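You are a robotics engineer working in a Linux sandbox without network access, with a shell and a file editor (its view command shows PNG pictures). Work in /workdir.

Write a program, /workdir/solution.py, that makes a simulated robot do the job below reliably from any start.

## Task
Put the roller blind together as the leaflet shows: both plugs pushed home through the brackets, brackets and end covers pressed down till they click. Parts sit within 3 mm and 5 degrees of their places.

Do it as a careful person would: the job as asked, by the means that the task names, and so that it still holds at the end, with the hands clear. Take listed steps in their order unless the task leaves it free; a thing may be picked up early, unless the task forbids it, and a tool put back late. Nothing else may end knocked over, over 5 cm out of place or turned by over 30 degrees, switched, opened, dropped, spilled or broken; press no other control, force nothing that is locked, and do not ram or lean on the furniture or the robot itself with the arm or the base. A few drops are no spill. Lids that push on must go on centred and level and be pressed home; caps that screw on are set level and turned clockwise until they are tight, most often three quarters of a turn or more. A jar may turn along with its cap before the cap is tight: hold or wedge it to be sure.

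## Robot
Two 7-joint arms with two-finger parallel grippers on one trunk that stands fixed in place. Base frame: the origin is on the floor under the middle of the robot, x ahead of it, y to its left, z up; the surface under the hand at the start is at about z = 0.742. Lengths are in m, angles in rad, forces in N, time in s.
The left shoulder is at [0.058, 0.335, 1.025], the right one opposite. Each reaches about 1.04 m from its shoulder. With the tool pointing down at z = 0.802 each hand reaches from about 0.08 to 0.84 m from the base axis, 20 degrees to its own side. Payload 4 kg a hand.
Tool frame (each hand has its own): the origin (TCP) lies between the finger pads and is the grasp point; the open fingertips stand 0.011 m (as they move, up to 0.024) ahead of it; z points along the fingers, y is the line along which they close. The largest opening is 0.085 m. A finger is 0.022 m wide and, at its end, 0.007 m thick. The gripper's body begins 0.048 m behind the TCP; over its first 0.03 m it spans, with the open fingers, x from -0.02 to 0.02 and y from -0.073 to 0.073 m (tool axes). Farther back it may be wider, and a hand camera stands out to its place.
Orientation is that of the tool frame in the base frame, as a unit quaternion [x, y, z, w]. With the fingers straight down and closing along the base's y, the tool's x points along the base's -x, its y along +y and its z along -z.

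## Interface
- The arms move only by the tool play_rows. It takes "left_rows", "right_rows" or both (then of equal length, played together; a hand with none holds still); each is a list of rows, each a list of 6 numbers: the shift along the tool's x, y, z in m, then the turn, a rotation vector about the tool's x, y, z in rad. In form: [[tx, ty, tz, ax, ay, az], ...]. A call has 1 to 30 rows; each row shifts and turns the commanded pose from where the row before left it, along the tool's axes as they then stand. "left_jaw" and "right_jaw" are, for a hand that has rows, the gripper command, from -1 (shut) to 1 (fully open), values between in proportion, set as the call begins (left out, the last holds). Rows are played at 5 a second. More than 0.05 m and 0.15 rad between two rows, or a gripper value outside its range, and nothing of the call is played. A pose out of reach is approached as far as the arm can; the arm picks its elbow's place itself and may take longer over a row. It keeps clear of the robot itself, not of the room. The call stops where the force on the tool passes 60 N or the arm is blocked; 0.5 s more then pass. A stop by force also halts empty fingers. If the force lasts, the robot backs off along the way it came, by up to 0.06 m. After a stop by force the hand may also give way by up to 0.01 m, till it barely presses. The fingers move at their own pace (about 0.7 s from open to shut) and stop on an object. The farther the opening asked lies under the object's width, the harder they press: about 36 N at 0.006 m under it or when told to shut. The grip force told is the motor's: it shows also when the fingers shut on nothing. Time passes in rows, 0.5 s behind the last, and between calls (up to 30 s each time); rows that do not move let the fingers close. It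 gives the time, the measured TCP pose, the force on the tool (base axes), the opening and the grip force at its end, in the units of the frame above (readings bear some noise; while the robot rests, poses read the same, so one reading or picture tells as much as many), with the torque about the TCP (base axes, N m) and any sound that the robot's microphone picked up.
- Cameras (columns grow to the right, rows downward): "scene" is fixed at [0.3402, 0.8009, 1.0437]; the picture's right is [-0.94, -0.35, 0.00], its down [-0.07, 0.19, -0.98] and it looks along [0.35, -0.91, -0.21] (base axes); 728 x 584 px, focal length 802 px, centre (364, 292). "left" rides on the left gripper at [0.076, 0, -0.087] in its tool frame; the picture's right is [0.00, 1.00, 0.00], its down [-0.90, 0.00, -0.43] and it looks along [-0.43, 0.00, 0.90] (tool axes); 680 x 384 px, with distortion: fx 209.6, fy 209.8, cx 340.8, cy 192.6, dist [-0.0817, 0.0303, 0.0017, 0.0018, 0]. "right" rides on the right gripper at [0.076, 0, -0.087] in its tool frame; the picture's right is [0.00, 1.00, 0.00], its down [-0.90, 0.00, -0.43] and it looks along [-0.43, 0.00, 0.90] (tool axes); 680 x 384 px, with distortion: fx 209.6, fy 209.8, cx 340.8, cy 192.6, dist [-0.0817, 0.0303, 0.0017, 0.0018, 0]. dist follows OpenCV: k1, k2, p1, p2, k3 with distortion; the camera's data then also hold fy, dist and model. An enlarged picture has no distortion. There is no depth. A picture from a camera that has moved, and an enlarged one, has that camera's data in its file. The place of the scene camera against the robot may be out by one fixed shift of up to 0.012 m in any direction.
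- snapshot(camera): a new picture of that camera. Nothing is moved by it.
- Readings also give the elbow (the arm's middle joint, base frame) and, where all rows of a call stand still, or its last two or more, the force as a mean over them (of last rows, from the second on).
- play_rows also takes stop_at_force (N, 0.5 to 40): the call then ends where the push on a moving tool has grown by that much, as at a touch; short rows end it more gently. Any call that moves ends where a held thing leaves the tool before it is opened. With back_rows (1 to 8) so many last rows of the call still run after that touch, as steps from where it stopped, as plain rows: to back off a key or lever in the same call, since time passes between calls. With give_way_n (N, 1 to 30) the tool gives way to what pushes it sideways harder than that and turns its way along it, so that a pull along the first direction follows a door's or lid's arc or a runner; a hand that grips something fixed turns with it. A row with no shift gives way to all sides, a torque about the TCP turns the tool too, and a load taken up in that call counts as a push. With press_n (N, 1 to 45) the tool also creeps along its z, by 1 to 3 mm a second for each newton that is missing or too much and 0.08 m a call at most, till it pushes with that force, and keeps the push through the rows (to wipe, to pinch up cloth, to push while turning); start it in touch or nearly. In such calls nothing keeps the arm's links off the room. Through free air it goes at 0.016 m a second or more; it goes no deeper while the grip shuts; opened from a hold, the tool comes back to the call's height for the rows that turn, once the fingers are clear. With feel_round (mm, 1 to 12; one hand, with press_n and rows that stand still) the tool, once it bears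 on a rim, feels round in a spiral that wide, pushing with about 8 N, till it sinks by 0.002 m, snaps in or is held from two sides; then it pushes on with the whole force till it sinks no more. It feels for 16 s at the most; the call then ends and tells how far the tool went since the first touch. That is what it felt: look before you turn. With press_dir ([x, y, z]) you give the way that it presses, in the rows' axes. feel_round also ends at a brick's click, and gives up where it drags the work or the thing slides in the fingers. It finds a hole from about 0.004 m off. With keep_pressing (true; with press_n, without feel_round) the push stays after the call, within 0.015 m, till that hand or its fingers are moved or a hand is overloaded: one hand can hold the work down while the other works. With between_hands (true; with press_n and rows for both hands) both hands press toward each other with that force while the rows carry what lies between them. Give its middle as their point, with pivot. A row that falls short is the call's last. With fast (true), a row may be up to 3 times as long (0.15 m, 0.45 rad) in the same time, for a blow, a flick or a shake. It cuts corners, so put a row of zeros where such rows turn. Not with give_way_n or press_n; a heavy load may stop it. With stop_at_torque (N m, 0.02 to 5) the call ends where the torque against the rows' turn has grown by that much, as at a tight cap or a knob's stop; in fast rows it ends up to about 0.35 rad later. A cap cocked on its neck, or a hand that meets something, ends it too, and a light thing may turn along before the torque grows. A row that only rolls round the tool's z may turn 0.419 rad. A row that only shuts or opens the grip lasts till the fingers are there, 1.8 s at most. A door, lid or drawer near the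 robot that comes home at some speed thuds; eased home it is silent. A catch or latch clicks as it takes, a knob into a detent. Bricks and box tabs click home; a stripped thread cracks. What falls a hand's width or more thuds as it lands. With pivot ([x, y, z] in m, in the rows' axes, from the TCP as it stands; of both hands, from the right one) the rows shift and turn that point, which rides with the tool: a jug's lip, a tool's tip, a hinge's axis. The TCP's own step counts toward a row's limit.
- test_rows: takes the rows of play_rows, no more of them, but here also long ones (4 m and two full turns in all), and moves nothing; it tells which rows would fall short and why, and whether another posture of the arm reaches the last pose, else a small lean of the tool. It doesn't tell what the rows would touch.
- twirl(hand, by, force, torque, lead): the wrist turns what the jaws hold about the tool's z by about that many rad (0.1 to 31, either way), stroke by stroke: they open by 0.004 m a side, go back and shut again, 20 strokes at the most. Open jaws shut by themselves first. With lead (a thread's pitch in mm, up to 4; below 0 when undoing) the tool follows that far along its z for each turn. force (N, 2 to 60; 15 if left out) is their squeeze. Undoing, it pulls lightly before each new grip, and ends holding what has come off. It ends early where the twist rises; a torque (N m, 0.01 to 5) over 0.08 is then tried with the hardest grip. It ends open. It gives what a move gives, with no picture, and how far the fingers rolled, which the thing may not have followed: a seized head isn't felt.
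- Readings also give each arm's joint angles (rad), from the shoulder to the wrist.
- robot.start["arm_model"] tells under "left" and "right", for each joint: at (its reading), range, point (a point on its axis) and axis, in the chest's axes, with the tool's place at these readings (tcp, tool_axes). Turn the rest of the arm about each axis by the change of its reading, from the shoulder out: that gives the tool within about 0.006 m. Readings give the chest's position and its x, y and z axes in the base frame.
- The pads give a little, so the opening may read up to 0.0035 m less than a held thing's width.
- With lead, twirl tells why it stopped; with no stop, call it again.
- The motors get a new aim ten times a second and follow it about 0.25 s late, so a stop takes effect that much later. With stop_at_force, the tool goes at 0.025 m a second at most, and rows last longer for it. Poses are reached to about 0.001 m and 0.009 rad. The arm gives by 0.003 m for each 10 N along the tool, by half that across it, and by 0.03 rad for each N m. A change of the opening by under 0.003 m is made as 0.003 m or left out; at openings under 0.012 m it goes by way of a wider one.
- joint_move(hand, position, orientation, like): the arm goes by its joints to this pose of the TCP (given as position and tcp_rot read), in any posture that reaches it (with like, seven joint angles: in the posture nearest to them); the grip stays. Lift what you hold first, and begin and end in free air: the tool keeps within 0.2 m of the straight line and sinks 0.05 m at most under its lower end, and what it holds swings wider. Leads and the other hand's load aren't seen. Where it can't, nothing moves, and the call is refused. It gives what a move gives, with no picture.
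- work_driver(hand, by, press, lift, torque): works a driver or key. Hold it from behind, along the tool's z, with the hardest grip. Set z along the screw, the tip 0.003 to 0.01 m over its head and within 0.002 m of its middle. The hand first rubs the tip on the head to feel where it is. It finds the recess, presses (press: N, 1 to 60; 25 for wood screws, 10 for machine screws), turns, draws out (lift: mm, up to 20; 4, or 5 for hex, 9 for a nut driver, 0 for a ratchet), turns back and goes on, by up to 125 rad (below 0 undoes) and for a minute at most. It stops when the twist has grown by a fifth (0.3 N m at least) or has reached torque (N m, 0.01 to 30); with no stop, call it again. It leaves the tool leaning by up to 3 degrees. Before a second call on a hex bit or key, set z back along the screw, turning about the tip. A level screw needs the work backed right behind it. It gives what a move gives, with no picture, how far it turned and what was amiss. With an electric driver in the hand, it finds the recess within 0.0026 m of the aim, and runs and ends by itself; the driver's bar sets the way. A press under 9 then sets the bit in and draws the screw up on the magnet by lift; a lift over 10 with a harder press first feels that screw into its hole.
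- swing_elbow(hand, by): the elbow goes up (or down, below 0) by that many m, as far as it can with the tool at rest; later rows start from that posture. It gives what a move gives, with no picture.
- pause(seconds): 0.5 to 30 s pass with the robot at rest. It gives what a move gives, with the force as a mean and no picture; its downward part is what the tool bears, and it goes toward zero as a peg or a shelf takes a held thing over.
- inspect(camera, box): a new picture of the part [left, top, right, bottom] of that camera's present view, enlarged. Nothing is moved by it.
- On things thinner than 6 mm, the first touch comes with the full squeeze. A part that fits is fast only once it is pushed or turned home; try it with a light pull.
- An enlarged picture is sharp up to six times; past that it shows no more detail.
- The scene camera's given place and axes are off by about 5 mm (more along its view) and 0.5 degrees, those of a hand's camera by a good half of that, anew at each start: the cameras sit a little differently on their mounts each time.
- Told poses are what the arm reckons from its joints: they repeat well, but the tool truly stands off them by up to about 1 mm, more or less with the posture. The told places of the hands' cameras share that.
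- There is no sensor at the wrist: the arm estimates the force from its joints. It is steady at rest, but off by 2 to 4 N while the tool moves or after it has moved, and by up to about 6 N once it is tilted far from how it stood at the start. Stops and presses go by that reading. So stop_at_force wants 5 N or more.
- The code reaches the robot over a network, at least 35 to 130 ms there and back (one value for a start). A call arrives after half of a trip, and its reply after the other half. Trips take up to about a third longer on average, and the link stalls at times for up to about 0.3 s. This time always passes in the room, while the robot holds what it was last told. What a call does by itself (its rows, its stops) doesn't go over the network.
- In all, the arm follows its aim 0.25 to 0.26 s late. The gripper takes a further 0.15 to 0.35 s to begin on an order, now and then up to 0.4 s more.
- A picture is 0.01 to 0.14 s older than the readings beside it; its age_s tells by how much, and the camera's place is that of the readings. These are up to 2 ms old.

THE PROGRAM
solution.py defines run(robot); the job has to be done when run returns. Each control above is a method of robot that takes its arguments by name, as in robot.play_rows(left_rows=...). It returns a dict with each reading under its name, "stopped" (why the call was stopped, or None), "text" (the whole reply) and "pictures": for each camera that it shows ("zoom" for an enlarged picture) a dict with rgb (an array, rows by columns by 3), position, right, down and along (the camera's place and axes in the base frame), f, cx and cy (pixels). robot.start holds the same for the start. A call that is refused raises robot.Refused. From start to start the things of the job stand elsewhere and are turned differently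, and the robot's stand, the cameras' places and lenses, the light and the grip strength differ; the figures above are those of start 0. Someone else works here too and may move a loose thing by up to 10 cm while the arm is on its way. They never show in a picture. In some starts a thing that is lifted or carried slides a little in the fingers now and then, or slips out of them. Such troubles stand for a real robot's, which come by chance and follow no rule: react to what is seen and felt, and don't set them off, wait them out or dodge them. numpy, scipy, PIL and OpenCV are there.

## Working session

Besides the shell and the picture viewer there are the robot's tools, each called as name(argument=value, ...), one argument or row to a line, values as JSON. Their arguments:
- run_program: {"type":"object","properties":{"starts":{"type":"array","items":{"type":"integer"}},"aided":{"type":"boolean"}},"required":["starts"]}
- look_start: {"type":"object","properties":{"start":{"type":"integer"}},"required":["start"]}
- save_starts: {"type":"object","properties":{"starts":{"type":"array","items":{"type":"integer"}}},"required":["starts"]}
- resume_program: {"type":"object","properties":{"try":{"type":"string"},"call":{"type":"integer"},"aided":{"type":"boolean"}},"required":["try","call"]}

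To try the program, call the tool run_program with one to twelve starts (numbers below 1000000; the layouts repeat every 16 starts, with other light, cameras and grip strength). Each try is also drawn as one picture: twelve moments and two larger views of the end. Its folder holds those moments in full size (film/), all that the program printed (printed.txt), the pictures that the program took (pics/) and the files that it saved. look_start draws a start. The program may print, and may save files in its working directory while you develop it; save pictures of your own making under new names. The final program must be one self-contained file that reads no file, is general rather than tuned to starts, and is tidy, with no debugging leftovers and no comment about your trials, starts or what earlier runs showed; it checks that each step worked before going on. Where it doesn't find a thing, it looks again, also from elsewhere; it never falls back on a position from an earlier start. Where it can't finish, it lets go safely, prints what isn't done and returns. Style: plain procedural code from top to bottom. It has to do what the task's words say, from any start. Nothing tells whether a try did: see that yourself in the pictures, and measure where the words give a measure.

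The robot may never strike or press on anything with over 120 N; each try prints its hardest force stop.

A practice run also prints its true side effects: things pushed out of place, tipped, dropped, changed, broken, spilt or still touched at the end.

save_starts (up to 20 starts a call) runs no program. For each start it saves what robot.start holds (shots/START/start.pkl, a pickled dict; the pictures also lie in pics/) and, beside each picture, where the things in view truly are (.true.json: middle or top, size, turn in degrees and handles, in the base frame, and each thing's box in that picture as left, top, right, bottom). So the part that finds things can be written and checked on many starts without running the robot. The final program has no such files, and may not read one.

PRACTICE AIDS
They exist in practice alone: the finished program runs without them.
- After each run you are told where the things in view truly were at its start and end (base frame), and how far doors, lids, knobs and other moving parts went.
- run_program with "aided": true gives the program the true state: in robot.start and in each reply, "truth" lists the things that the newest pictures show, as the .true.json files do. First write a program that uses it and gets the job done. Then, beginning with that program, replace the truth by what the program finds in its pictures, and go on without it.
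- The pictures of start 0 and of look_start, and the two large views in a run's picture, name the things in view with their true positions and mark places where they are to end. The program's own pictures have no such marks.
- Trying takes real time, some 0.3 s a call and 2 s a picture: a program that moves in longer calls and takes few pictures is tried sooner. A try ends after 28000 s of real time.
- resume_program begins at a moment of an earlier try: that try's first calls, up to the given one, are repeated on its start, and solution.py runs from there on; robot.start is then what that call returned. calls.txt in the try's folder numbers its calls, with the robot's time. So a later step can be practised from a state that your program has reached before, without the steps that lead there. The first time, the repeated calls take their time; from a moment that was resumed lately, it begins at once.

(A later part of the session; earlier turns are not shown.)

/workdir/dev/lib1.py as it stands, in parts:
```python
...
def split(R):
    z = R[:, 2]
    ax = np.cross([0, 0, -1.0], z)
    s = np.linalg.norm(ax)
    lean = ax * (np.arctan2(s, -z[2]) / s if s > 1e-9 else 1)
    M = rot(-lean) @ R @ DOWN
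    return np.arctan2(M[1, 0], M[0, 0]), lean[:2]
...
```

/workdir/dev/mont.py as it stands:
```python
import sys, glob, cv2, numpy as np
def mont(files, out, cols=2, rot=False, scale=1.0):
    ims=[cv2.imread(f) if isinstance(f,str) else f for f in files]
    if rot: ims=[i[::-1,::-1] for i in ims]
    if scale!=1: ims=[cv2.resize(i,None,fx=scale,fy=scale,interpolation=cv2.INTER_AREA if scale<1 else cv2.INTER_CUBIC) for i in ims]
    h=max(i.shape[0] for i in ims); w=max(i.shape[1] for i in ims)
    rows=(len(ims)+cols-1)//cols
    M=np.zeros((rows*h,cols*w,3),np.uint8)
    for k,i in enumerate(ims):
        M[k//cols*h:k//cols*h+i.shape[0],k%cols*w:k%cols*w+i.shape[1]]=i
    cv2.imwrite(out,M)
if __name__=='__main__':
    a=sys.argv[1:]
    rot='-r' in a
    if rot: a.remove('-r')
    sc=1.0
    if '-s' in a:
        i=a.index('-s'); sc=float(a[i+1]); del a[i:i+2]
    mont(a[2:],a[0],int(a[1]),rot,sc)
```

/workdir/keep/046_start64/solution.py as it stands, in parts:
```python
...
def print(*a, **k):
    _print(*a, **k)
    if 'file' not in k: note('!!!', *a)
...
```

View /tmp/m.png

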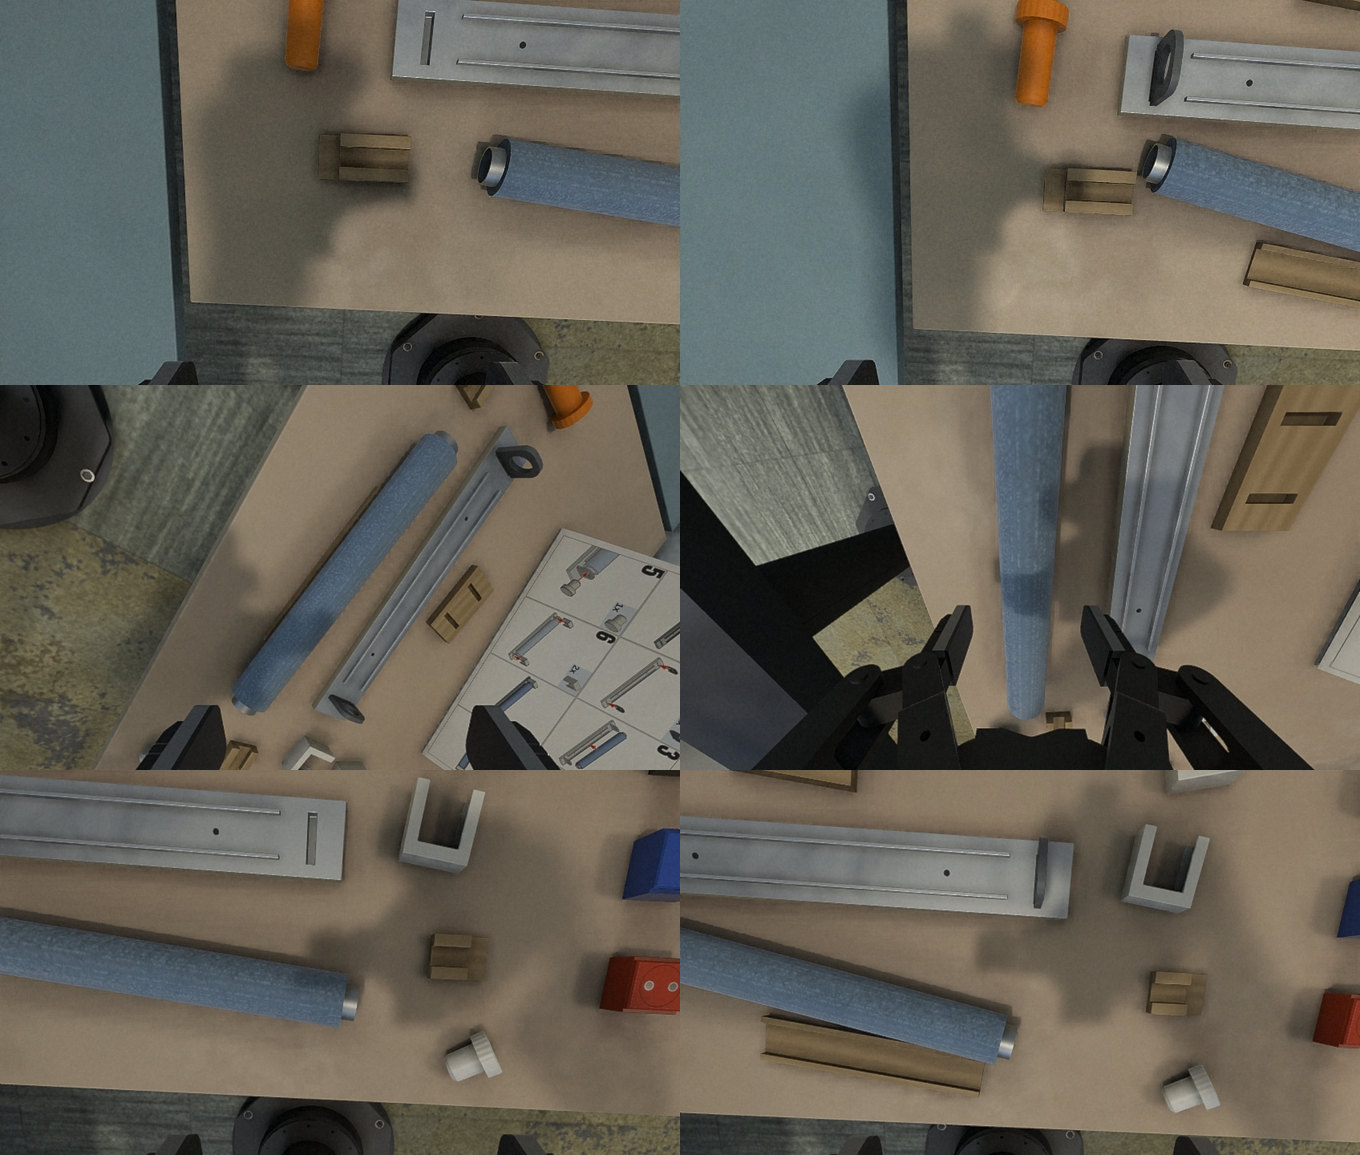

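run_program(
  starts=[112,113,114,115,228,229,230,231,232,233,234,235],
)

```text
start 112: the program ran to its end; ended at 1313 s after 557 calls; force stops 0; side effects: none; picture: runs/050_start112/film.png
truly, at the start (base frame, m): blind rail middle [0.646, 0.036, 0.751], turned -90.0 degrees; blind roller middle [0.504, 0.071, 0.77], turned -98.0 degrees; spring plug middle [0.691, 0.341, 0.759], turned -157.0 degrees; idle plug middle [0.654, -0.238, 0.759], turned -104.0 degrees; blind bracket middle [0.746, 0.218, 0.773], turned -84.0 degrees; blind bracket middle [0.751, 0.168, 0.773], turned -84.0 degrees; end cover middle [0.737, 0.049, 0.755], turned 159.0 degrees; end cover middle [0.731, -0.165, 0.755], turned 45.0 degrees; plug rest middle [0.529, -0.2, 0.75], turned -93.0 degrees; plug rest middle [0.561, 0.321, 0.75], turned 87.0 degrees; roller rest middle [0.504, 0.071, 0.748], turned -98.0 degrees; backup power module middle [0.505, -0.351, 0.761], turned -93.0 degrees; data module middle [0.595, -0.356, 0.761], turned -93.0 degrees; switch module middle [0.684, -0.362, 0.761], turned -93.0 degrees; network module middle [0.5, -0.431, 0.761], turned -93.0 degrees; roller blind leaflet middle [0.905, -0.02, 0.875], turned -94.0 degrees
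truly, at the end (base frame, m): blind rail middle [0.645, 0.04, 0.751], turned -91.0 degrees; blind roller middle [0.645, 0.04, 0.778], turned -91.0 degrees; spring plug middle [0.648, 0.196, 0.778], turned -91.0 degrees; idle plug middle [0.642, -0.129, 0.778], turned -91.0 degrees; blind bracket middle [0.648, 0.215, 0.773], turned -91.0 degrees; blind bracket middle [0.641, -0.134, 0.773], turned -91.0 degrees; end cover middle [0.649, 0.221, 0.78], turned 89.0 degrees; end cover middle [0.641, -0.14, 0.78], turned -91.0 degrees; plug rest middle [0.517, -0.199, 0.75], turned -93.0 degrees; plug rest middle [0.561, 0.321, 0.75], turned 87.0 degrees; roller rest middle [0.503, 0.071, 0.748], turned -98.0 degrees; backup power module middle [0.505, -0.351, 0.761], turned -93.0 degrees; data module middle [0.595, -0.356, 0.761], turned -93.0 degrees; switch module middle [0.684, -0.362, 0.761], turned -93.0 degrees; network module middle [0.5, -0.431, 0.761], turned -93.0 degrees; roller blind leaflet middle [0.905, -0.02, 0.875], turned -94.0 degrees
Trying again: the idle plug slipped out of the fingers
Trying again: the idle plug slipped out of the fingers

start 113: the program ran to its end; ended at 1486 s after 581 calls; force stops 0; side effects: none; picture: runs/050_start113/film.png
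truly, at the start (base frame, m): blind rail middle [0.539, 0.136, 0.757], turned -96.0 degrees; blind roller middle [0.384, 0.105, 0.776], turned -100.0 degrees; spring plug middle [0.563, 0.407, 0.765], turned -131.0 degrees; idle plug middle [0.496, -0.106, 0.765], turned 17.0 degrees; blind bracket middle [0.638, 0.232, 0.779], turned -91.0 degrees; blind bracket middle [0.637, 0.182, 0.779], turned -91.0 degrees; end cover middle [0.637, 0.014, 0.76], turned 104.0 degrees; end cover middle [0.567, -0.196, 0.76], turned -149.0 degrees; plug rest middle [0.48, 0.372, 0.756], turned 84.0 degrees; plug rest middle [0.428, -0.137, 0.756], turned 84.0 degrees; backup power module middle [0.397, -0.297, 0.766], turned -96.0 degrees; data module middle [0.486, -0.306, 0.766], turned -96.0 degrees; roller rest middle [0.384, 0.105, 0.753], turned -100.0 degrees; bracket rest middle [0.638, 0.207, 0.754], turned -91.0 degrees; switch module middle [0.576, -0.315, 0.766], turned -96.0 degrees; network module middle [0.389, -0.376, 0.766], turned -96.0 degrees
truly, at the end (base frame, m): blind rail middle [0.537, 0.136, 0.757], turned -96.0 degrees; blind roller middle [0.538, 0.135, 0.784], turned -96.0 degrees; spring plug middle [0.554, 0.291, 0.784], turned -96.0 degrees; idle plug middle [0.519, -0.033, 0.783], turned -95.0 degrees; blind bracket middle [0.556, 0.309, 0.779], turned -96.0 degrees; blind bracket middle [0.519, -0.038, 0.779], turned -96.0 degrees; end cover middle [0.556, 0.315, 0.785], turned 84.0 degrees; end cover middle [0.518, -0.044, 0.785], turned -96.0 degrees; plug rest middle [0.48, 0.372, 0.756], turned 84.0 degrees; plug rest middle [0.425, -0.137, 0.756], turned 86.0 degrees; backup power module middle [0.397, -0.297, 0.766], turned -96.0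 degrees; roller rest middle [0.384, 0.105, 0.753], turned -100.0 degrees; data module middle [0.486, -0.306, 0.766], turned -96.0 degrees; bracket rest middle [0.638, 0.207, 0.754], turned -91.0 degrees; switch module middle [0.576, -0.315, 0.766], turned -96.0 degrees; network module middle [0.389, -0.376, 0.766], turned -96.0 degrees
Trying again: the bracket slipped out of the fingers
Trying again: the idle plug slipped out of the fingers
Trying again: the idle plug slipped out of the fingers

start 114: the program ran to its end; ended at 1193 s after 490 calls; force stops 0; side effects: none; picture: runs/050_start114/film.png
truly, at the start (base frame, m): blind rail middle [0.518, 0.053, 0.748], turned -91.0 degrees; blind roller middle [0.401, 0.05, 0.767], turned -92.0 degrees; spring plug middle [0.367, 0.382, 0.756], turned 72.0 degrees; idle plug middle [0.605, -0.236, 0.756], turned 90.0 degrees; blind bracket middle [0.603, 0.279, 0.77], turned -59.0 degrees; blind bracket middle [0.628, 0.236, 0.77], turned -59.0 degrees; end cover middle [0.651, 0.099, 0.751], turned 77.0 degrees; end cover middle [0.663, -0.14, 0.751], turned -163.0 degrees; bracket rest middle [0.616, 0.257, 0.745], turned -59.0 degrees; plug rest middle [0.401, 0.315, 0.747], turned 66.0 degrees; roller rest middle [0.401, 0.05, 0.744], turned -92.0 degrees; plug rest middle [0.463, -0.19, 0.747], turned -89.0 degrees; backup power module middle [0.45, -0.343, 0.757], turned -89.0 degrees
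truly, at the end (base frame, m): blind rail middle [0.517, 0.05, 0.748], turned -92.0 degrees; blind roller middle [0.517, 0.049, 0.774], turned -92.0 degrees; spring plug middle [0.523, 0.206, 0.774], turned -92.0 degrees; idle plug middle [0.511, -0.12, 0.775], turned -92.0 degrees; blind bracket middle [0.524, 0.224, 0.77], turned -92.0 degrees; blind bracket middle [0.511, -0.124, 0.77], turned -92.0 degrees; end cover middle [0.524, 0.231, 0.776], turned -92.0 degrees; end cover middle [0.51, -0.131, 0.776], turned -92.0 degrees; bracket rest middle [0.616, 0.257, 0.745], turned -59.0 degrees; plug rest middle [0.405, 0.312, 0.747], turned 63.0 degrees; roller rest middle [0.401, 0.05, 0.744], turned -92.0 degrees; plug rest middle [0.463, -0.19, 0.747], turned -89.0 degrees; backup power module middle [0.45, -0.343, 0.757], turned -89.0 degrees
Trying again: the cover is not where it was

start 115: the program ran to its end; ended at 1080 s after 438 calls; force stops 0; side effects: none; picture: runs/050_start115/film.png
truly, at the start (base frame, m): blind rail middle [0.604, 0.25, 0.757], turned 91.0 degrees; blind roller middle [0.522, 0.115, 0.776], turned -92.0 degrees; spring plug middle [0.424, 0.424, 0.765], turned -36.0 degrees; idle plug middle [0.528, -0.197, 0.765], turned -40.0 degrees; blind bracket middle [0.721, 0.286, 0.779], turned -73.0 degrees; blind bracket middle [0.735, 0.238, 0.779], turned -73.0 degrees; end cover middle [0.704, -0.088, 0.761], turned -55.0 degrees; end cover middle [0.597, -0.024, 0.761], turned -174.0 degrees; plug rest middle [0.516, 0.436, 0.756], turned 67.0 degrees; roller rest middle [0.522, 0.115, 0.754], turned -92.0 degrees; plug rest middle [0.504, -0.121, 0.756], turned -91.0 degrees; bracket rest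 middle [0.728, 0.262, 0.754], turned -73.0 degrees; backup power module middle [0.485, -0.273, 0.767], turned -91.0 degrees
truly, at the end (base frame, m): blind rail middle [0.605, 0.247, 0.757], turned 92.0 degrees; blind roller middle [0.605, 0.247, 0.784], turned -88.0 degrees; spring plug middle [0.599, 0.404, 0.784], turned -88.0 degrees; idle plug middle [0.612, 0.078, 0.784], turned -88.0 degrees; blind bracket middle [0.599, 0.422, 0.779], turned -87.0 degrees; blind bracket middle [0.612, 0.073, 0.779], turned -87.0 degrees; end cover middle [0.612, 0.067, 0.786], turned -87.0 degrees; end cover middle [0.598, 0.428, 0.786], turned -88.0 degrees; plug rest middle [0.516, 0.436, 0.756], turned 67.0 degrees; roller rest middle [0.521, 0.115, 0.754], turned -92.0 degrees; plug rest middle [0.504, -0.121, 0.756], turned -91.0 degrees; bracket rest middle [0.728, 0.262, 0.754], turned -73.0 degrees; backup power module middle [0.485, -0.273, 0.767], turned -91.0 degrees

start 228: the program ran to its end; ended at 1249 s after 531 calls; force stops 0; side effects: none; picture: runs/050_start228/film.png
truly, at the start (base frame, m): blind rail middle [0.528, 0.101, 0.743], turned -90.0 degrees; blind roller middle [0.326, 0.065, 0.756], turned -85.0 degrees; spring plug middle [0.538, 0.362, 0.75], turned 152.0 degrees; idle plug middle [0.403, -0.097, 0.751], turned -8.0 degrees; blind bracket middle [0.64, 0.172, 0.765], turned -89.0 degrees; blind bracket middle [0.641, 0.122, 0.765], turned -89.0 degrees; end cover middle [0.639, 0.028, 0.746], turned 154.0 degrees; end cover middle [0.621, -0.193, 0.746], turned 54.0 degrees; plug rest middle [0.399, 0.356, 0.741], turned 93.0 degrees; plug rest middle [0.425, -0.165, 0.741], turned -87.0 degrees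; roller rest middle [0.392, 0.101, 0.739], turned -87.0 degrees; bracket rest middle [0.64, 0.147, 0.74], turned -89.0 degrees; backup power module middle [0.418, -0.318, 0.752], turned -87.0 degrees; data module middle [0.508, -0.314, 0.752], turned -87.0 degrees; roller blind leaflet middle [0.811, 0.117, 0.866], turned -89.0 degrees; switch module middle [0.598, -0.309, 0.752], turned -87.0 degrees
truly, at the end (base frame, m): blind rail middle [0.526, 0.101, 0.743], turned -90.0 degrees; blind roller middle [0.526, 0.101, 0.769], turned -90.0 degrees; spring plug middle [0.525, 0.257, 0.769], turned -89.0 degrees; idle plug middle [0.527, -0.068, 0.769], turned -89.0 degrees; blind bracket middle [0.525, 0.276, 0.765], turned -89.0 degrees; blind bracket middle [0.527, -0.073, 0.765], turned -90.0 degrees; end cover middle [0.525, 0.282, 0.771], turned 90.0 degrees; end cover middle [0.527, -0.079, 0.771], turned -89.0 degrees; plug rest middle [0.399, 0.356, 0.741], turned 93.0 degrees; plug rest middle [0.425, -0.165, 0.741], turned -87.0 degrees; roller rest middle [0.392, 0.101, 0.739], turned -87.0 degrees; bracket rest middle [0.641, 0.147, 0.74], turned -89.0 degrees; backup power module middle [0.418, -0.318, 0.752], turned -87.0 degrees; data module middle [0.508, -0.314, 0.752], turned -87.0 degrees; roller blind leaflet middle [0.811, 0.117, 0.866], turned -89.0 degrees; switch module middle [0.598, -0.309, 0.752], turned -87.0 degrees

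start 229: the program ran to its end; ended at 1055 s after 439 calls; force stops 0; side effects: none; picture: runs/050_start229/film.png
truly, at the start (base frame, m): blind rail middle [0.547, 0.1, 0.752], turned -103.0 degrees; blind roller middle [0.416, 0.09, 0.771], turned -104.0 degrees; spring plug middle [0.537, 0.363, 0.76], turned -75.0 degrees; idle plug middle [0.638, -0.155, 0.76], turned -55.0 degrees; blind bracket middle [0.714, 0.211, 0.774], turned -119.0 degrees; blind bracket middle [0.69, 0.167, 0.774], turned -119.0 degrees; end cover middle [0.69, 0.072, 0.768], turned -103.0 degrees; end cover middle [0.648, 0.001, 0.755], turned 114.0 degrees; plug rest middle [0.43, -0.145, 0.751], turned -95.0 degrees; roller rest middle [0.416, 0.09, 0.748], turned -104.0 degrees; plug rest middle [0.472, 0.375, 0.751], turned 85.0 degrees; backup power module middle [0.403, -0.296, 0.761], turned -95.0 degrees; data module middle [0.493, -0.303, 0.761], turned -95.0 degrees; network module middle [0.397, -0.375, 0.761], turned -95.0 degrees; switch module middle [0.582, -0.31, 0.761], turned -95.0 degrees
truly, at the end (base frame, m): blind rail middle [0.545, 0.101, 0.752], turned -103.0 degrees; blind roller middle [0.546, 0.1, 0.779], turned -103.0 degrees; spring plug middle [0.581, 0.253, 0.779], turned -103.0 degrees; idle plug middle [0.507, -0.065, 0.779], turned -103.0 degrees; blind bracket middle [0.506, -0.069, 0.774], turned -103.0 degrees; end cover middle [0.586, 0.277, 0.781], turned -103.0 degrees; end cover middle [0.505, -0.075, 0.781], turned -103.0 degrees; plug rest middle [0.43, -0.145, 0.751], turned -95.0 degrees; roller rest middle [0.416, 0.09, 0.748], turned -104.0 degrees; plug rest middle [0.472, 0.375, 0.751], turned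 85.0 degrees; backup power module middle [0.403, -0.296, 0.761], turned -95.0 degrees; data module middle [0.493, -0.303, 0.761], turned -95.0 degrees; network module middle [0.397, -0.375, 0.761], turned -95.0 degrees; switch module middle [0.582, -0.31, 0.761], turned -95.0 degrees

start 230: the program ran to its end; ended at 1183 s after 493 calls; force stops 0; side effects: none; picture: runs/050_start230/film.png
truly, at the start (base frame, m): blind rail middle [0.602, 0.032, 0.743], turned -100.0 degrees; blind roller middle [0.467, 0.023, 0.762], turned -97.0 degrees; spring plug middle [0.47, 0.345, 0.751], turned -124.0 degrees; idle plug middle [0.673, -0.241, 0.752], turned 24.0 degrees; blind bracket middle [0.759, 0.121, 0.765], turned -98.0 degrees; blind bracket middle [0.752, 0.071, 0.765], turned -98.0 degrees; end cover middle [0.722, -0.076, 0.747], turned -24.0 degrees; end cover middle [0.733, -0.165, 0.747], turned 112.0 degrees; plug rest middle [0.483, -0.239, 0.759], turned -97.0 degrees; plug rest middle [0.542, 0.272, 0.742], turned 83.0 degrees; roller rest middle [0.467, 0.023, 0.74], turned -97.0 degrees; backup power module middle [0.45, -0.396, 0.753], turned -97.0 degrees; data module middle [0.54, -0.406, 0.753], turned -97.0 degrees
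truly, at the end (base frame, m): blind rail middle [0.602, 0.029, 0.743], turned -100.0 degrees; blind roller middle [0.602, 0.028, 0.77], turned -100.0 degrees; spring plug middle [0.63, 0.182, 0.77], turned -100.0 degrees; idle plug middle [0.571, -0.138, 0.77], turned -100.0 degrees; blind bracket middle [0.633, 0.2, 0.766], turned -100.0 degrees; blind bracket middle [0.57, -0.143, 0.766], turned -100.0 degrees; end cover middle [0.634, 0.207, 0.772], turned 79.0 degrees; end cover middle [0.569, -0.149, 0.772], turned -100.0 degrees; plug rest middle [0.483, -0.239, 0.759], turned -97.0 degrees; plug rest middle [0.542, 0.272, 0.742], turned 83.0 degrees; roller rest middle [0.466, 0.023, 0.74], turned -97.0 degrees; backup power module middle [0.45, -0.396, 0.753], turned -97.0 degrees; data module middle [0.54, -0.406, 0.753], turned -97.0 degrees

start 231: the program ran to its end; ended at 1244 s after 480 calls; force stops 0; side effects: none; picture: runs/050_start231/film.png
truly, at the start (base frame, m): blind rail middle [0.57, 0.102, 0.754], turned -95.0 degrees; blind roller middle [0.436, 0.114, 0.773], turned -96.0 degrees; spring plug middle [0.554, 0.362, 0.762], turned -135.0 degrees; idle plug middle [0.356, -0.021, 0.762], turned 83.0 degrees; blind bracket middle [0.73, 0.141, 0.776], turned -116.0 degrees; blind bracket middle [0.708, 0.096, 0.776], turned -116.0 degrees; end cover middle [0.727, -0.049, 0.757], turned -125.0 degrees; end cover middle [0.575, -0.175, 0.757], turned 176.0 degrees; plug rest middle [0.448, -0.155, 0.753], turned -95.0 degrees; plug rest middle [0.45, 0.381, 0.753], turned 110.0 degrees; backup power module middle [0.419, -0.306, 0.763], turned -95.0 degrees; data module middle [0.509, -0.314, 0.763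], turned -95.0 degrees; roller rest middle [0.436, 0.114, 0.75], turned -96.0 degrees; switch module middle [0.599, -0.322, 0.763], turned -95.0 degrees; network module middle [0.412, -0.386, 0.763], turned -95.0 degrees; power module middle [0.502, -0.394, 0.763], turned -95.0 degrees
truly, at the end (base frame, m): blind rail middle [0.569, 0.1, 0.754], turned -95.0 degrees; blind roller middle [0.57, 0.099, 0.781], turned -95.0 degrees; spring plug middle [0.582, 0.256, 0.781], turned -95.0 degrees; idle plug middle [0.556, -0.069, 0.781], turned -95.0 degrees; blind bracket middle [0.583, 0.274, 0.776], turned -95.0 degrees; end cover middle [0.583, 0.28, 0.783], turned 85.0 degrees; end cover middle [0.555, -0.08, 0.783], turned -94.0 degrees; plug rest middle [0.448, -0.155, 0.753], turned -95.0 degrees; plug rest middle [0.45, 0.381, 0.753], turned 110.0 degrees; backup power module middle [0.419, -0.306, 0.763], turned -95.0 degrees; data module middle [0.509, -0.314, 0.763], turned -95.0 degrees; roller rest middle [0.436, 0.114, 0.75], turned -96.0 degrees; switch module middle [0.599, -0.322, 0.763], turned -95.0 degrees; network module middle [0.412, -0.386, 0.763], turned -95.0 degrees; power module middle [0.502, -0.394, 0.763], turned -95.0 degrees; screen module middle [0.592, -0.401, 0.763], turned -95.0 degrees
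Trying again: the cover is not where it was

start 232: the program ran to its end; ended at 1329 s after 524 calls; force stops 0; side effects: none; picture: runs/050_start232/film.png
truly, at the start (base frame, m): blind rail middle [0.447, 0.206, 0.752], turned -93.0 degrees; blind roller middle [0.329, 0.171, 0.771], turned -80.0 degrees; spring plug middle [0.434, 0.511, 0.76], turned -25.0 degrees; idle plug middle [0.554, -0.051, 0.76], turned 8.0 degrees; blind bracket middle [0.559, 0.309, 0.774], turned -108.0 degrees; blind bracket middle [0.544, 0.261, 0.774], turned -108.0 degrees; end cover middle [0.56, 0.171, 0.756], turned -109.0 degrees; end cover middle [0.452, -0.126, 0.756], turned 53.0 degrees; plug rest middle [0.336, 0.452, 0.751], turned 92.0 degrees; roller rest middle [0.329, 0.171, 0.749], turned -80.0 degrees; plug rest middle [0.358, -0.069, 0.751], turned -88.0 degrees; bracket rest middle [0.552, 0.285, 0.749], turned -108.0 degrees; data module middle [0.439, -0.218, 0.762], turned -88.0 degrees; switch module middle [0.529, -0.215, 0.762], turned -88.0 degrees; backup power module middle [0.349, -0.222, 0.762], turned -88.0 degrees; roller blind leaflet middle [0.774, 0.259, 0.876], turned -94.0 degrees
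truly, at the end (base frame, m): blind rail middle [0.449, 0.205, 0.752], turned -91.0 degrees; blind roller middle [0.449, 0.205, 0.779], turned -91.0 degrees; spring plug middle [0.452, 0.362, 0.779], turned -91.0 degrees; idle plug middle [0.445, 0.036, 0.779], turned -91.0 degrees; blind bracket middle [0.445, 0.031, 0.774], turned -91.0 degrees; blind bracket middle [0.452, 0.38, 0.774], turned -92.0 degrees; end cover middle [0.445, 0.025, 0.781], turned -92.0 degrees; end cover middle [0.452, 0.386, 0.781], turned 88.0 degrees; plug rest middle [0.336, 0.452, 0.751], turned 92.0 degrees; roller rest middle [0.33, 0.171, 0.749], turned -80.0 degrees; plug rest middle [0.358, -0.069, 0.751], turned -88.0 degrees; bracket rest middle [0.551, 0.284, 0.749], turned -108.0 degrees; data module middle [0.439, -0.218, 0.762], turned -88.0 degrees; switch module middle [0.529, -0.215, 0.762], turned -88.0 degrees; backup power module middle [0.349, -0.222, 0.762], turned -88.0 degrees; roller blind leaflet middle [0.774, 0.259, 0.876], turned -94.0 degrees
Trying again: no bracket is to be seen
Trying again: the cover is not where it was

start 233: the program ran to its end; ended at 1200 s after 489 calls; force stops 0; side effects: none; picture: runs/050_start233/film.png
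truly, at the start (base frame, m): blind rail middle [0.53, 0.009, 0.746], turned -102.0 degrees; blind roller middle [0.404, 0.052, 0.765], turned -105.0 degrees; spring plug middle [0.596, 0.279, 0.754], turned -134.0 degrees; idle plug middle [0.353, -0.156, 0.754], turned -28.0 degrees; blind bracket middle [0.703, 0.132, 0.768], turned -115.0 degrees; blind bracket middle [0.682, 0.086, 0.768], turned -115.0 degrees; end cover middle [0.632, -0.083, 0.75], turned 168.0 degrees; end cover middle [0.546, -0.286, 0.75], turned 47.0 degrees; plug rest middle [0.437, -0.237, 0.745], turned -97.0 degrees; plug rest middle [0.498, 0.281, 0.745], turned 83.0 degrees; roller rest middle [0.404, 0.052, 0.743], turned -105.0 degrees; backup power module middle [0.404, -0.387, 0.756], turned -97.0 degrees; data module middle [0.494, -0.397, 0.756], turned -97.0 degrees; bracket rest middle [0.693, 0.109, 0.744], turned -115.0 degrees; switch module middle [0.583, -0.408, 0.756], turned -97.0 degrees
truly, at the end (base frame, m): blind rail middle [0.527, 0.01, 0.746], turned -102.0 degrees; blind roller middle [0.527, 0.01, 0.773], turned -102.0 degrees; spring plug middle [0.56, 0.163, 0.773], turned -102.0 degrees; idle plug middle [0.492, -0.155, 0.773], turned -102.0 degrees; blind bracket middle [0.564, 0.181, 0.769], turned -102.0 degrees; blind bracket middle [0.491, -0.16, 0.769], turned -102.0 degrees; end cover middle [0.565, 0.187, 0.775], turned 77.0 degrees; end cover middle [0.489, -0.166, 0.775], turned -101.0 degrees; plug rest middle [0.437, -0.237, 0.745], turned -97.0 degrees; plug rest middle [0.498, 0.281, 0.745], turned 83.0 degrees; roller rest middle [0.404, 0.052, 0.743], turned -105.0 degrees; backup power module middle [0.404, -0.387, 0.756], turned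 -97.0 degrees; data module middle [0.494, -0.397, 0.756], turned -97.0 degrees; bracket rest middle [0.693, 0.109, 0.744], turned -115.0 degrees; switch module middle [0.583, -0.408, 0.756], turned -97.0 degrees
Trying again: the cover is not where it was

start 234: the program ran to its end; ended at 1066 s after 454 calls; force stops 0; side effects: none; picture: runs/050_start234/film.png
truly, at the start (base frame, m): blind rail middle [0.481, 0.262, 0.747], turned -86.0 degrees; blind roller middle [0.351, 0.238, 0.766], turned -86.0 degrees; spring plug middle [0.307, 0.487, 0.755], turned 119.0 degrees; idle plug middle [0.481, -0.004, 0.755], turned 97.0 degrees; blind bracket middle [0.598, 0.416, 0.769], turned -101.0 degrees; blind bracket middle [0.588, 0.367, 0.769], turned -101.0 degrees; end cover middle [0.63, 0.256, 0.75], turned 35.0 degrees; end cover middle [0.595, 0.097, 0.75], turned 25.0 degrees; plug rest middle [0.391, 0.474, 0.746], turned 93.0 degrees; plug rest middle [0.424, -0.045, 0.746], turned -86.0 degrees; bracket rest middle [0.593, 0.391, 0.744], turned -101.0 degrees; roller rest middle [0.351, 0.238, 0.743], turned -86.0 degrees; backup power module middle [0.419, -0.199, 0.756], turned -86.0 degrees; data module middle [0.509, -0.193, 0.756], turned -86.0 degrees; roller blind leaflet middle [0.806, 0.304, 0.871], turned -90.0 degrees; switch module middle [0.598, -0.187, 0.756], turned -86.0 degrees
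truly, at the end (base frame, m): blind rail middle [0.481, 0.26, 0.747], turned -86.0 degrees; blind roller middle [0.481, 0.259, 0.773], turned -86.0 degrees; spring plug middle [0.469, 0.415, 0.773], turned -86.0 degrees; idle plug middle [0.494, 0.09, 0.774], turned -85.0 degrees; blind bracket middle [0.467, 0.434, 0.769], turned -86.0 degrees; blind bracket middle [0.494, 0.086, 0.769], turned -85.0 degrees; end cover middle [0.467, 0.44, 0.775], turned 93.0 degrees; end cover middle [0.495, 0.079, 0.775], turned -85.0 degrees; plug rest middle [0.391, 0.474, 0.746], turned 93.0 degrees; plug rest middle [0.424, -0.045, 0.746], turned -86.0 degrees; bracket rest middle [0.593, 0.391, 0.744], turned -101.0 degrees; roller rest middle [0.351, 0.238, 0.743], turned -86.0 degrees; backup power module middle [0.419, -0.199, 0.756], turned -86.0 degrees; data module middle [0.509, -0.193, 0.756], turned -86.0 degrees; roller blind leaflet middle [0.806, 0.304, 0.871], turned -90.0 degrees; switch module middle [0.598, -0.187, 0.756], turned -86.0 degrees

start 235: the program ran to its end; ended at 1214 s after 463 calls; force stops 0; side effects: none; picture: runs/050_start235/film.png
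truly, at the start (base frame, m): blind rail middle [0.411, 0.088, 0.757], turned -93.0 degrees; blind roller middle [0.309, 0.116, 0.776], turned -92.0 degrees; spring plug middle [0.279, 0.424, 0.765], turned -78.0 degrees; idle plug middle [0.269, -0.122, 0.765], turned 83.0 degrees; blind bracket middle [0.591, 0.228, 0.779], turned -80.0 degrees; blind bracket middle [0.6, 0.179, 0.779], turned -80.0 degrees; end cover middle [0.505, -0.003, 0.761], turned 171.0 degrees; end cover middle [0.538, -0.133, 0.761], turned 154.0 degrees; roller rest middle [0.309, 0.116, 0.754], turned -92.0 degrees; plug rest middle [0.347, -0.175, 0.756], turned -91.0 degrees; plug rest middle [0.356, 0.347, 0.756], turned 89.0 degrees; bracket rest middle [0.596, 0.203, 0.754], turned -80.0 degrees; data module middle [0.42, -0.328, 0.767], turned -91.0 degrees; backup power module middle [0.33, -0.327, 0.767], turned -91.0 degrees; roller blind leaflet middle [0.761, -0.048, 0.881], turned -89.0 degrees; switch module middle [0.51, -0.33, 0.767], turned -91.0 degrees
truly, at the end (base frame, m): blind rail middle [0.411, 0.088, 0.757], turned -93.0 degrees; blind roller middle [0.411, 0.087, 0.784], turned -94.0 degrees; spring plug middle [0.421, 0.243, 0.784], turned -93.0 degrees; idle plug middle [0.401, -0.082, 0.784], turned -93.0 degrees; blind bracket middle [0.4, -0.087, 0.779], turned -93.0 degrees; blind bracket middle [0.422, 0.262, 0.779], turned -93.0 degrees; end cover middle [0.422, 0.268, 0.786], turned 86.0 degrees; end cover middle [0.4, -0.093, 0.786], turned 87.0 degrees; roller rest middle [0.308, 0.116, 0.754], turned -92.0 degrees; plug rest middle [0.347, -0.175, 0.756], turned -91.0 degrees; plug rest middle [0.356, 0.347, 0.756], turned 89.0 degrees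; bracket rest middle [0.596, 0.203, 0.754], turned -80.0 degrees; data module middle [0.42, -0.328, 0.767], turned -91.0 degrees; backup power module middle [0.33, -0.327, 0.767], turned -91.0 degrees; roller blind leaflet middle [0.761, -0.048, 0.881], turned -89.0 degrees; switch module middle [0.51, -0.33, 0.767], turned -91.0 degrees
```

```bash
cd /workdir; cat > /tmp/chk.py <<'E'
import numpy as np
# rail, roller, spring, idle, bracket L, bracket R, cover L, cover R : x y z turn (true end places as told)
D={112:"645 40 751 -91;645 40 778 -91;648 196 778 -91;642 -129 778 -91;648 215 773 -91;641 -134 773 -91;649 221 780 89;641 -140 780 -91",
113:"537 136 757 -96;538 135 784 -96;554 291 784 -96;519 -33 783 -95;556 309 779 -96;519 -38 779 -96;556 315 785 84;518 -44 785 -96",
114:"517 50 748 -92;517 49 774 -92;523 206 774 -92;511 -120 775 -92;524 224 770 -92;511 -124 770 -92;524 231 776 -92;510 -131 776 -92",
115:"605 247 757 92;605 247 784 -88;599 404 784 -88;612 78 784 -88;599 422 779 -87;612 73 779 -87;598 428 786 -88;612 67 786 -87",
228:"526 101 743 -90;526 101 769 -90;525 257 769 -89;527 -68 769 -89;525 276 765 -89;527 -73 765 -90;525 282 771 90;527 -79 771 -89",
229:"545 101 752 -103;546 100 779 -103;581 253 779 -103;507 -65 779 -103;;506 -69 774 -103;586 277 781 -103;505 -75 781 -103",
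230:"602 29 743 -100;602 28 770 -100;630 182 770 -100;571 -138 770 -100;633 200 766 -100;570 -143 766 -100;634 207 772 79;569 -149 772 -100",
231:"569 100 754 -95;570 99 781 -95;582 256 781 -95;556 -69 781 -95;583 274 776 -95;;583 280 783 85;555 -80 783 -94",
232:"449 205 752 -91;449 205 779 -91;452 362 779 -91;445 36 779 -91;452 380 774 -92;445 31 774 -91;452 386 781 88;445 25 781 -92",
233:"527 10 746 -102;527 10 773 -102;560 163 773 -102;492 -155 773 -102;564 181 769 -102;491 -160 769 -102;565 187 775 77;489 -166 775 -101",
234:"481 260 747 -86;481 259 773 -86;469 415 773 -86;494 90 774 -85;467 434 769 -86;494 86 769 -85;467 440 775 93;495 79 775 -85",
235:"411 88 757 -93;411 87 784 -94;421 243 784 -93;401 -82 784 -93;422 262 779 -93;400 -87 779 -93;422 268 786 86;400 -93 786 87"}
nom=np.array([(0,26.8),(-156.1,26.8),(169.6,26.8),(-174.6,22.2),(174.6,22.2),(-180.6,28.5),(180.6,28.5)])
for s,t in D.items():
    r=[np.array(p.split(),float) if p else None for p in t.split(';')]
    a=np.radians((r[0][3]%180)-180); ax=np.array([np.cos(a),np.sin(a),0])
    e=[np.linalg.norm(p[:3]-r[0][:3]-n[0]*ax-[0,0,n[1]]) for p,n in zip(r[1:],nom) if p is not None]
    d=[abs((p[3]-r[0][3]+90)%180-90) for p in r[1:] if p is not None]
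    print(s,'worst %.1f mm, %.0f deg'%(max(e),max(d)))
E
python3 /tmp/chk.py; cat runs/049_start*/printed.txt runs/050_start*/printed.txt | sort | uniq -c; grep -l slipped runs/049_start*/printed.txt runs/050_start*/printed.txt
python3 - <<'E'
import sys,glob,cv2
sys.path.insert(0,'/workdir/dev')
from mont import mont
ims=[cv2.imread(sorted(glob.glob(d+'/film/*.png'))[-1]) for d in sorted(glob.glob('/workdir/runs/050_start*'))]
mont(ims,'/tmp/m.png',4,scale=0.62)
E
cmp solution.py dev/final_v1.py && cmp solution.py runs/050_start235/solution.py && echo same; grep -nE "open\(|pickle|truth|imwrite|np\.load|np\.save" solution.py
```

```text
112 worst 1.1 mm, 0 deg
113 worst 1.4 mm, 1 deg
114 worst 1.3 mm, 0 deg
115 worst 1.2 mm, 1 deg
228 worst 1.4 mm, 1 deg
229 worst 1.4 mm, 0 deg
230 worst 1.9 mm, 1 deg
231 worst 1.8 mm, 1 deg
232 worst 1.2 mm, 1 deg
233 worst 1.2 mm, 1 deg
234 worst 1.8 mm, 1 deg
235 worst 2.0 mm, 1 deg
      1 Trying again: no bracket is to be seen
      1 Trying again: the bracket doesn't go into its slot
      6 Trying again: the bracket slipped out of the fingers
      4 Trying again: the cover is not where it was
      3 Trying again: the cover slipped out of the fingers
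      5 Trying again: the idle plug slipped out of the fingers
      1 Trying again: the roller slipped out of the fingers
      1 Trying again: the spring plug has shifted in the fingers
      2 Trying again: the spring plug slipped out of the fingers
runs/049_start100/printed.txt
runs/049_start103/printed.txt
runs/049_start106/printed.txt
runs/049_start109/printed.txt
runs/050_start112/printed.txt
runs/050_start113/printed.txt
same
```

View /tmp/m.png

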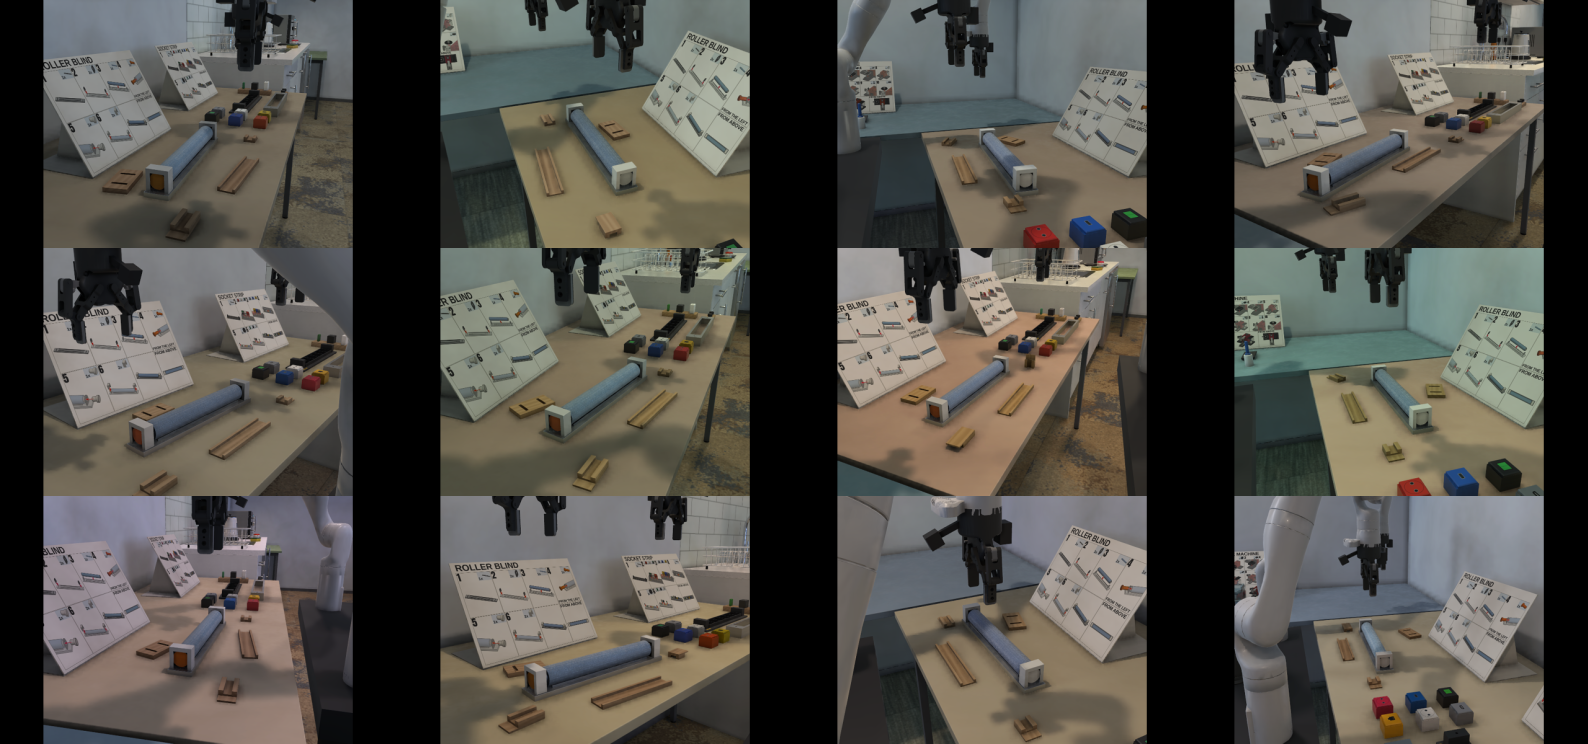

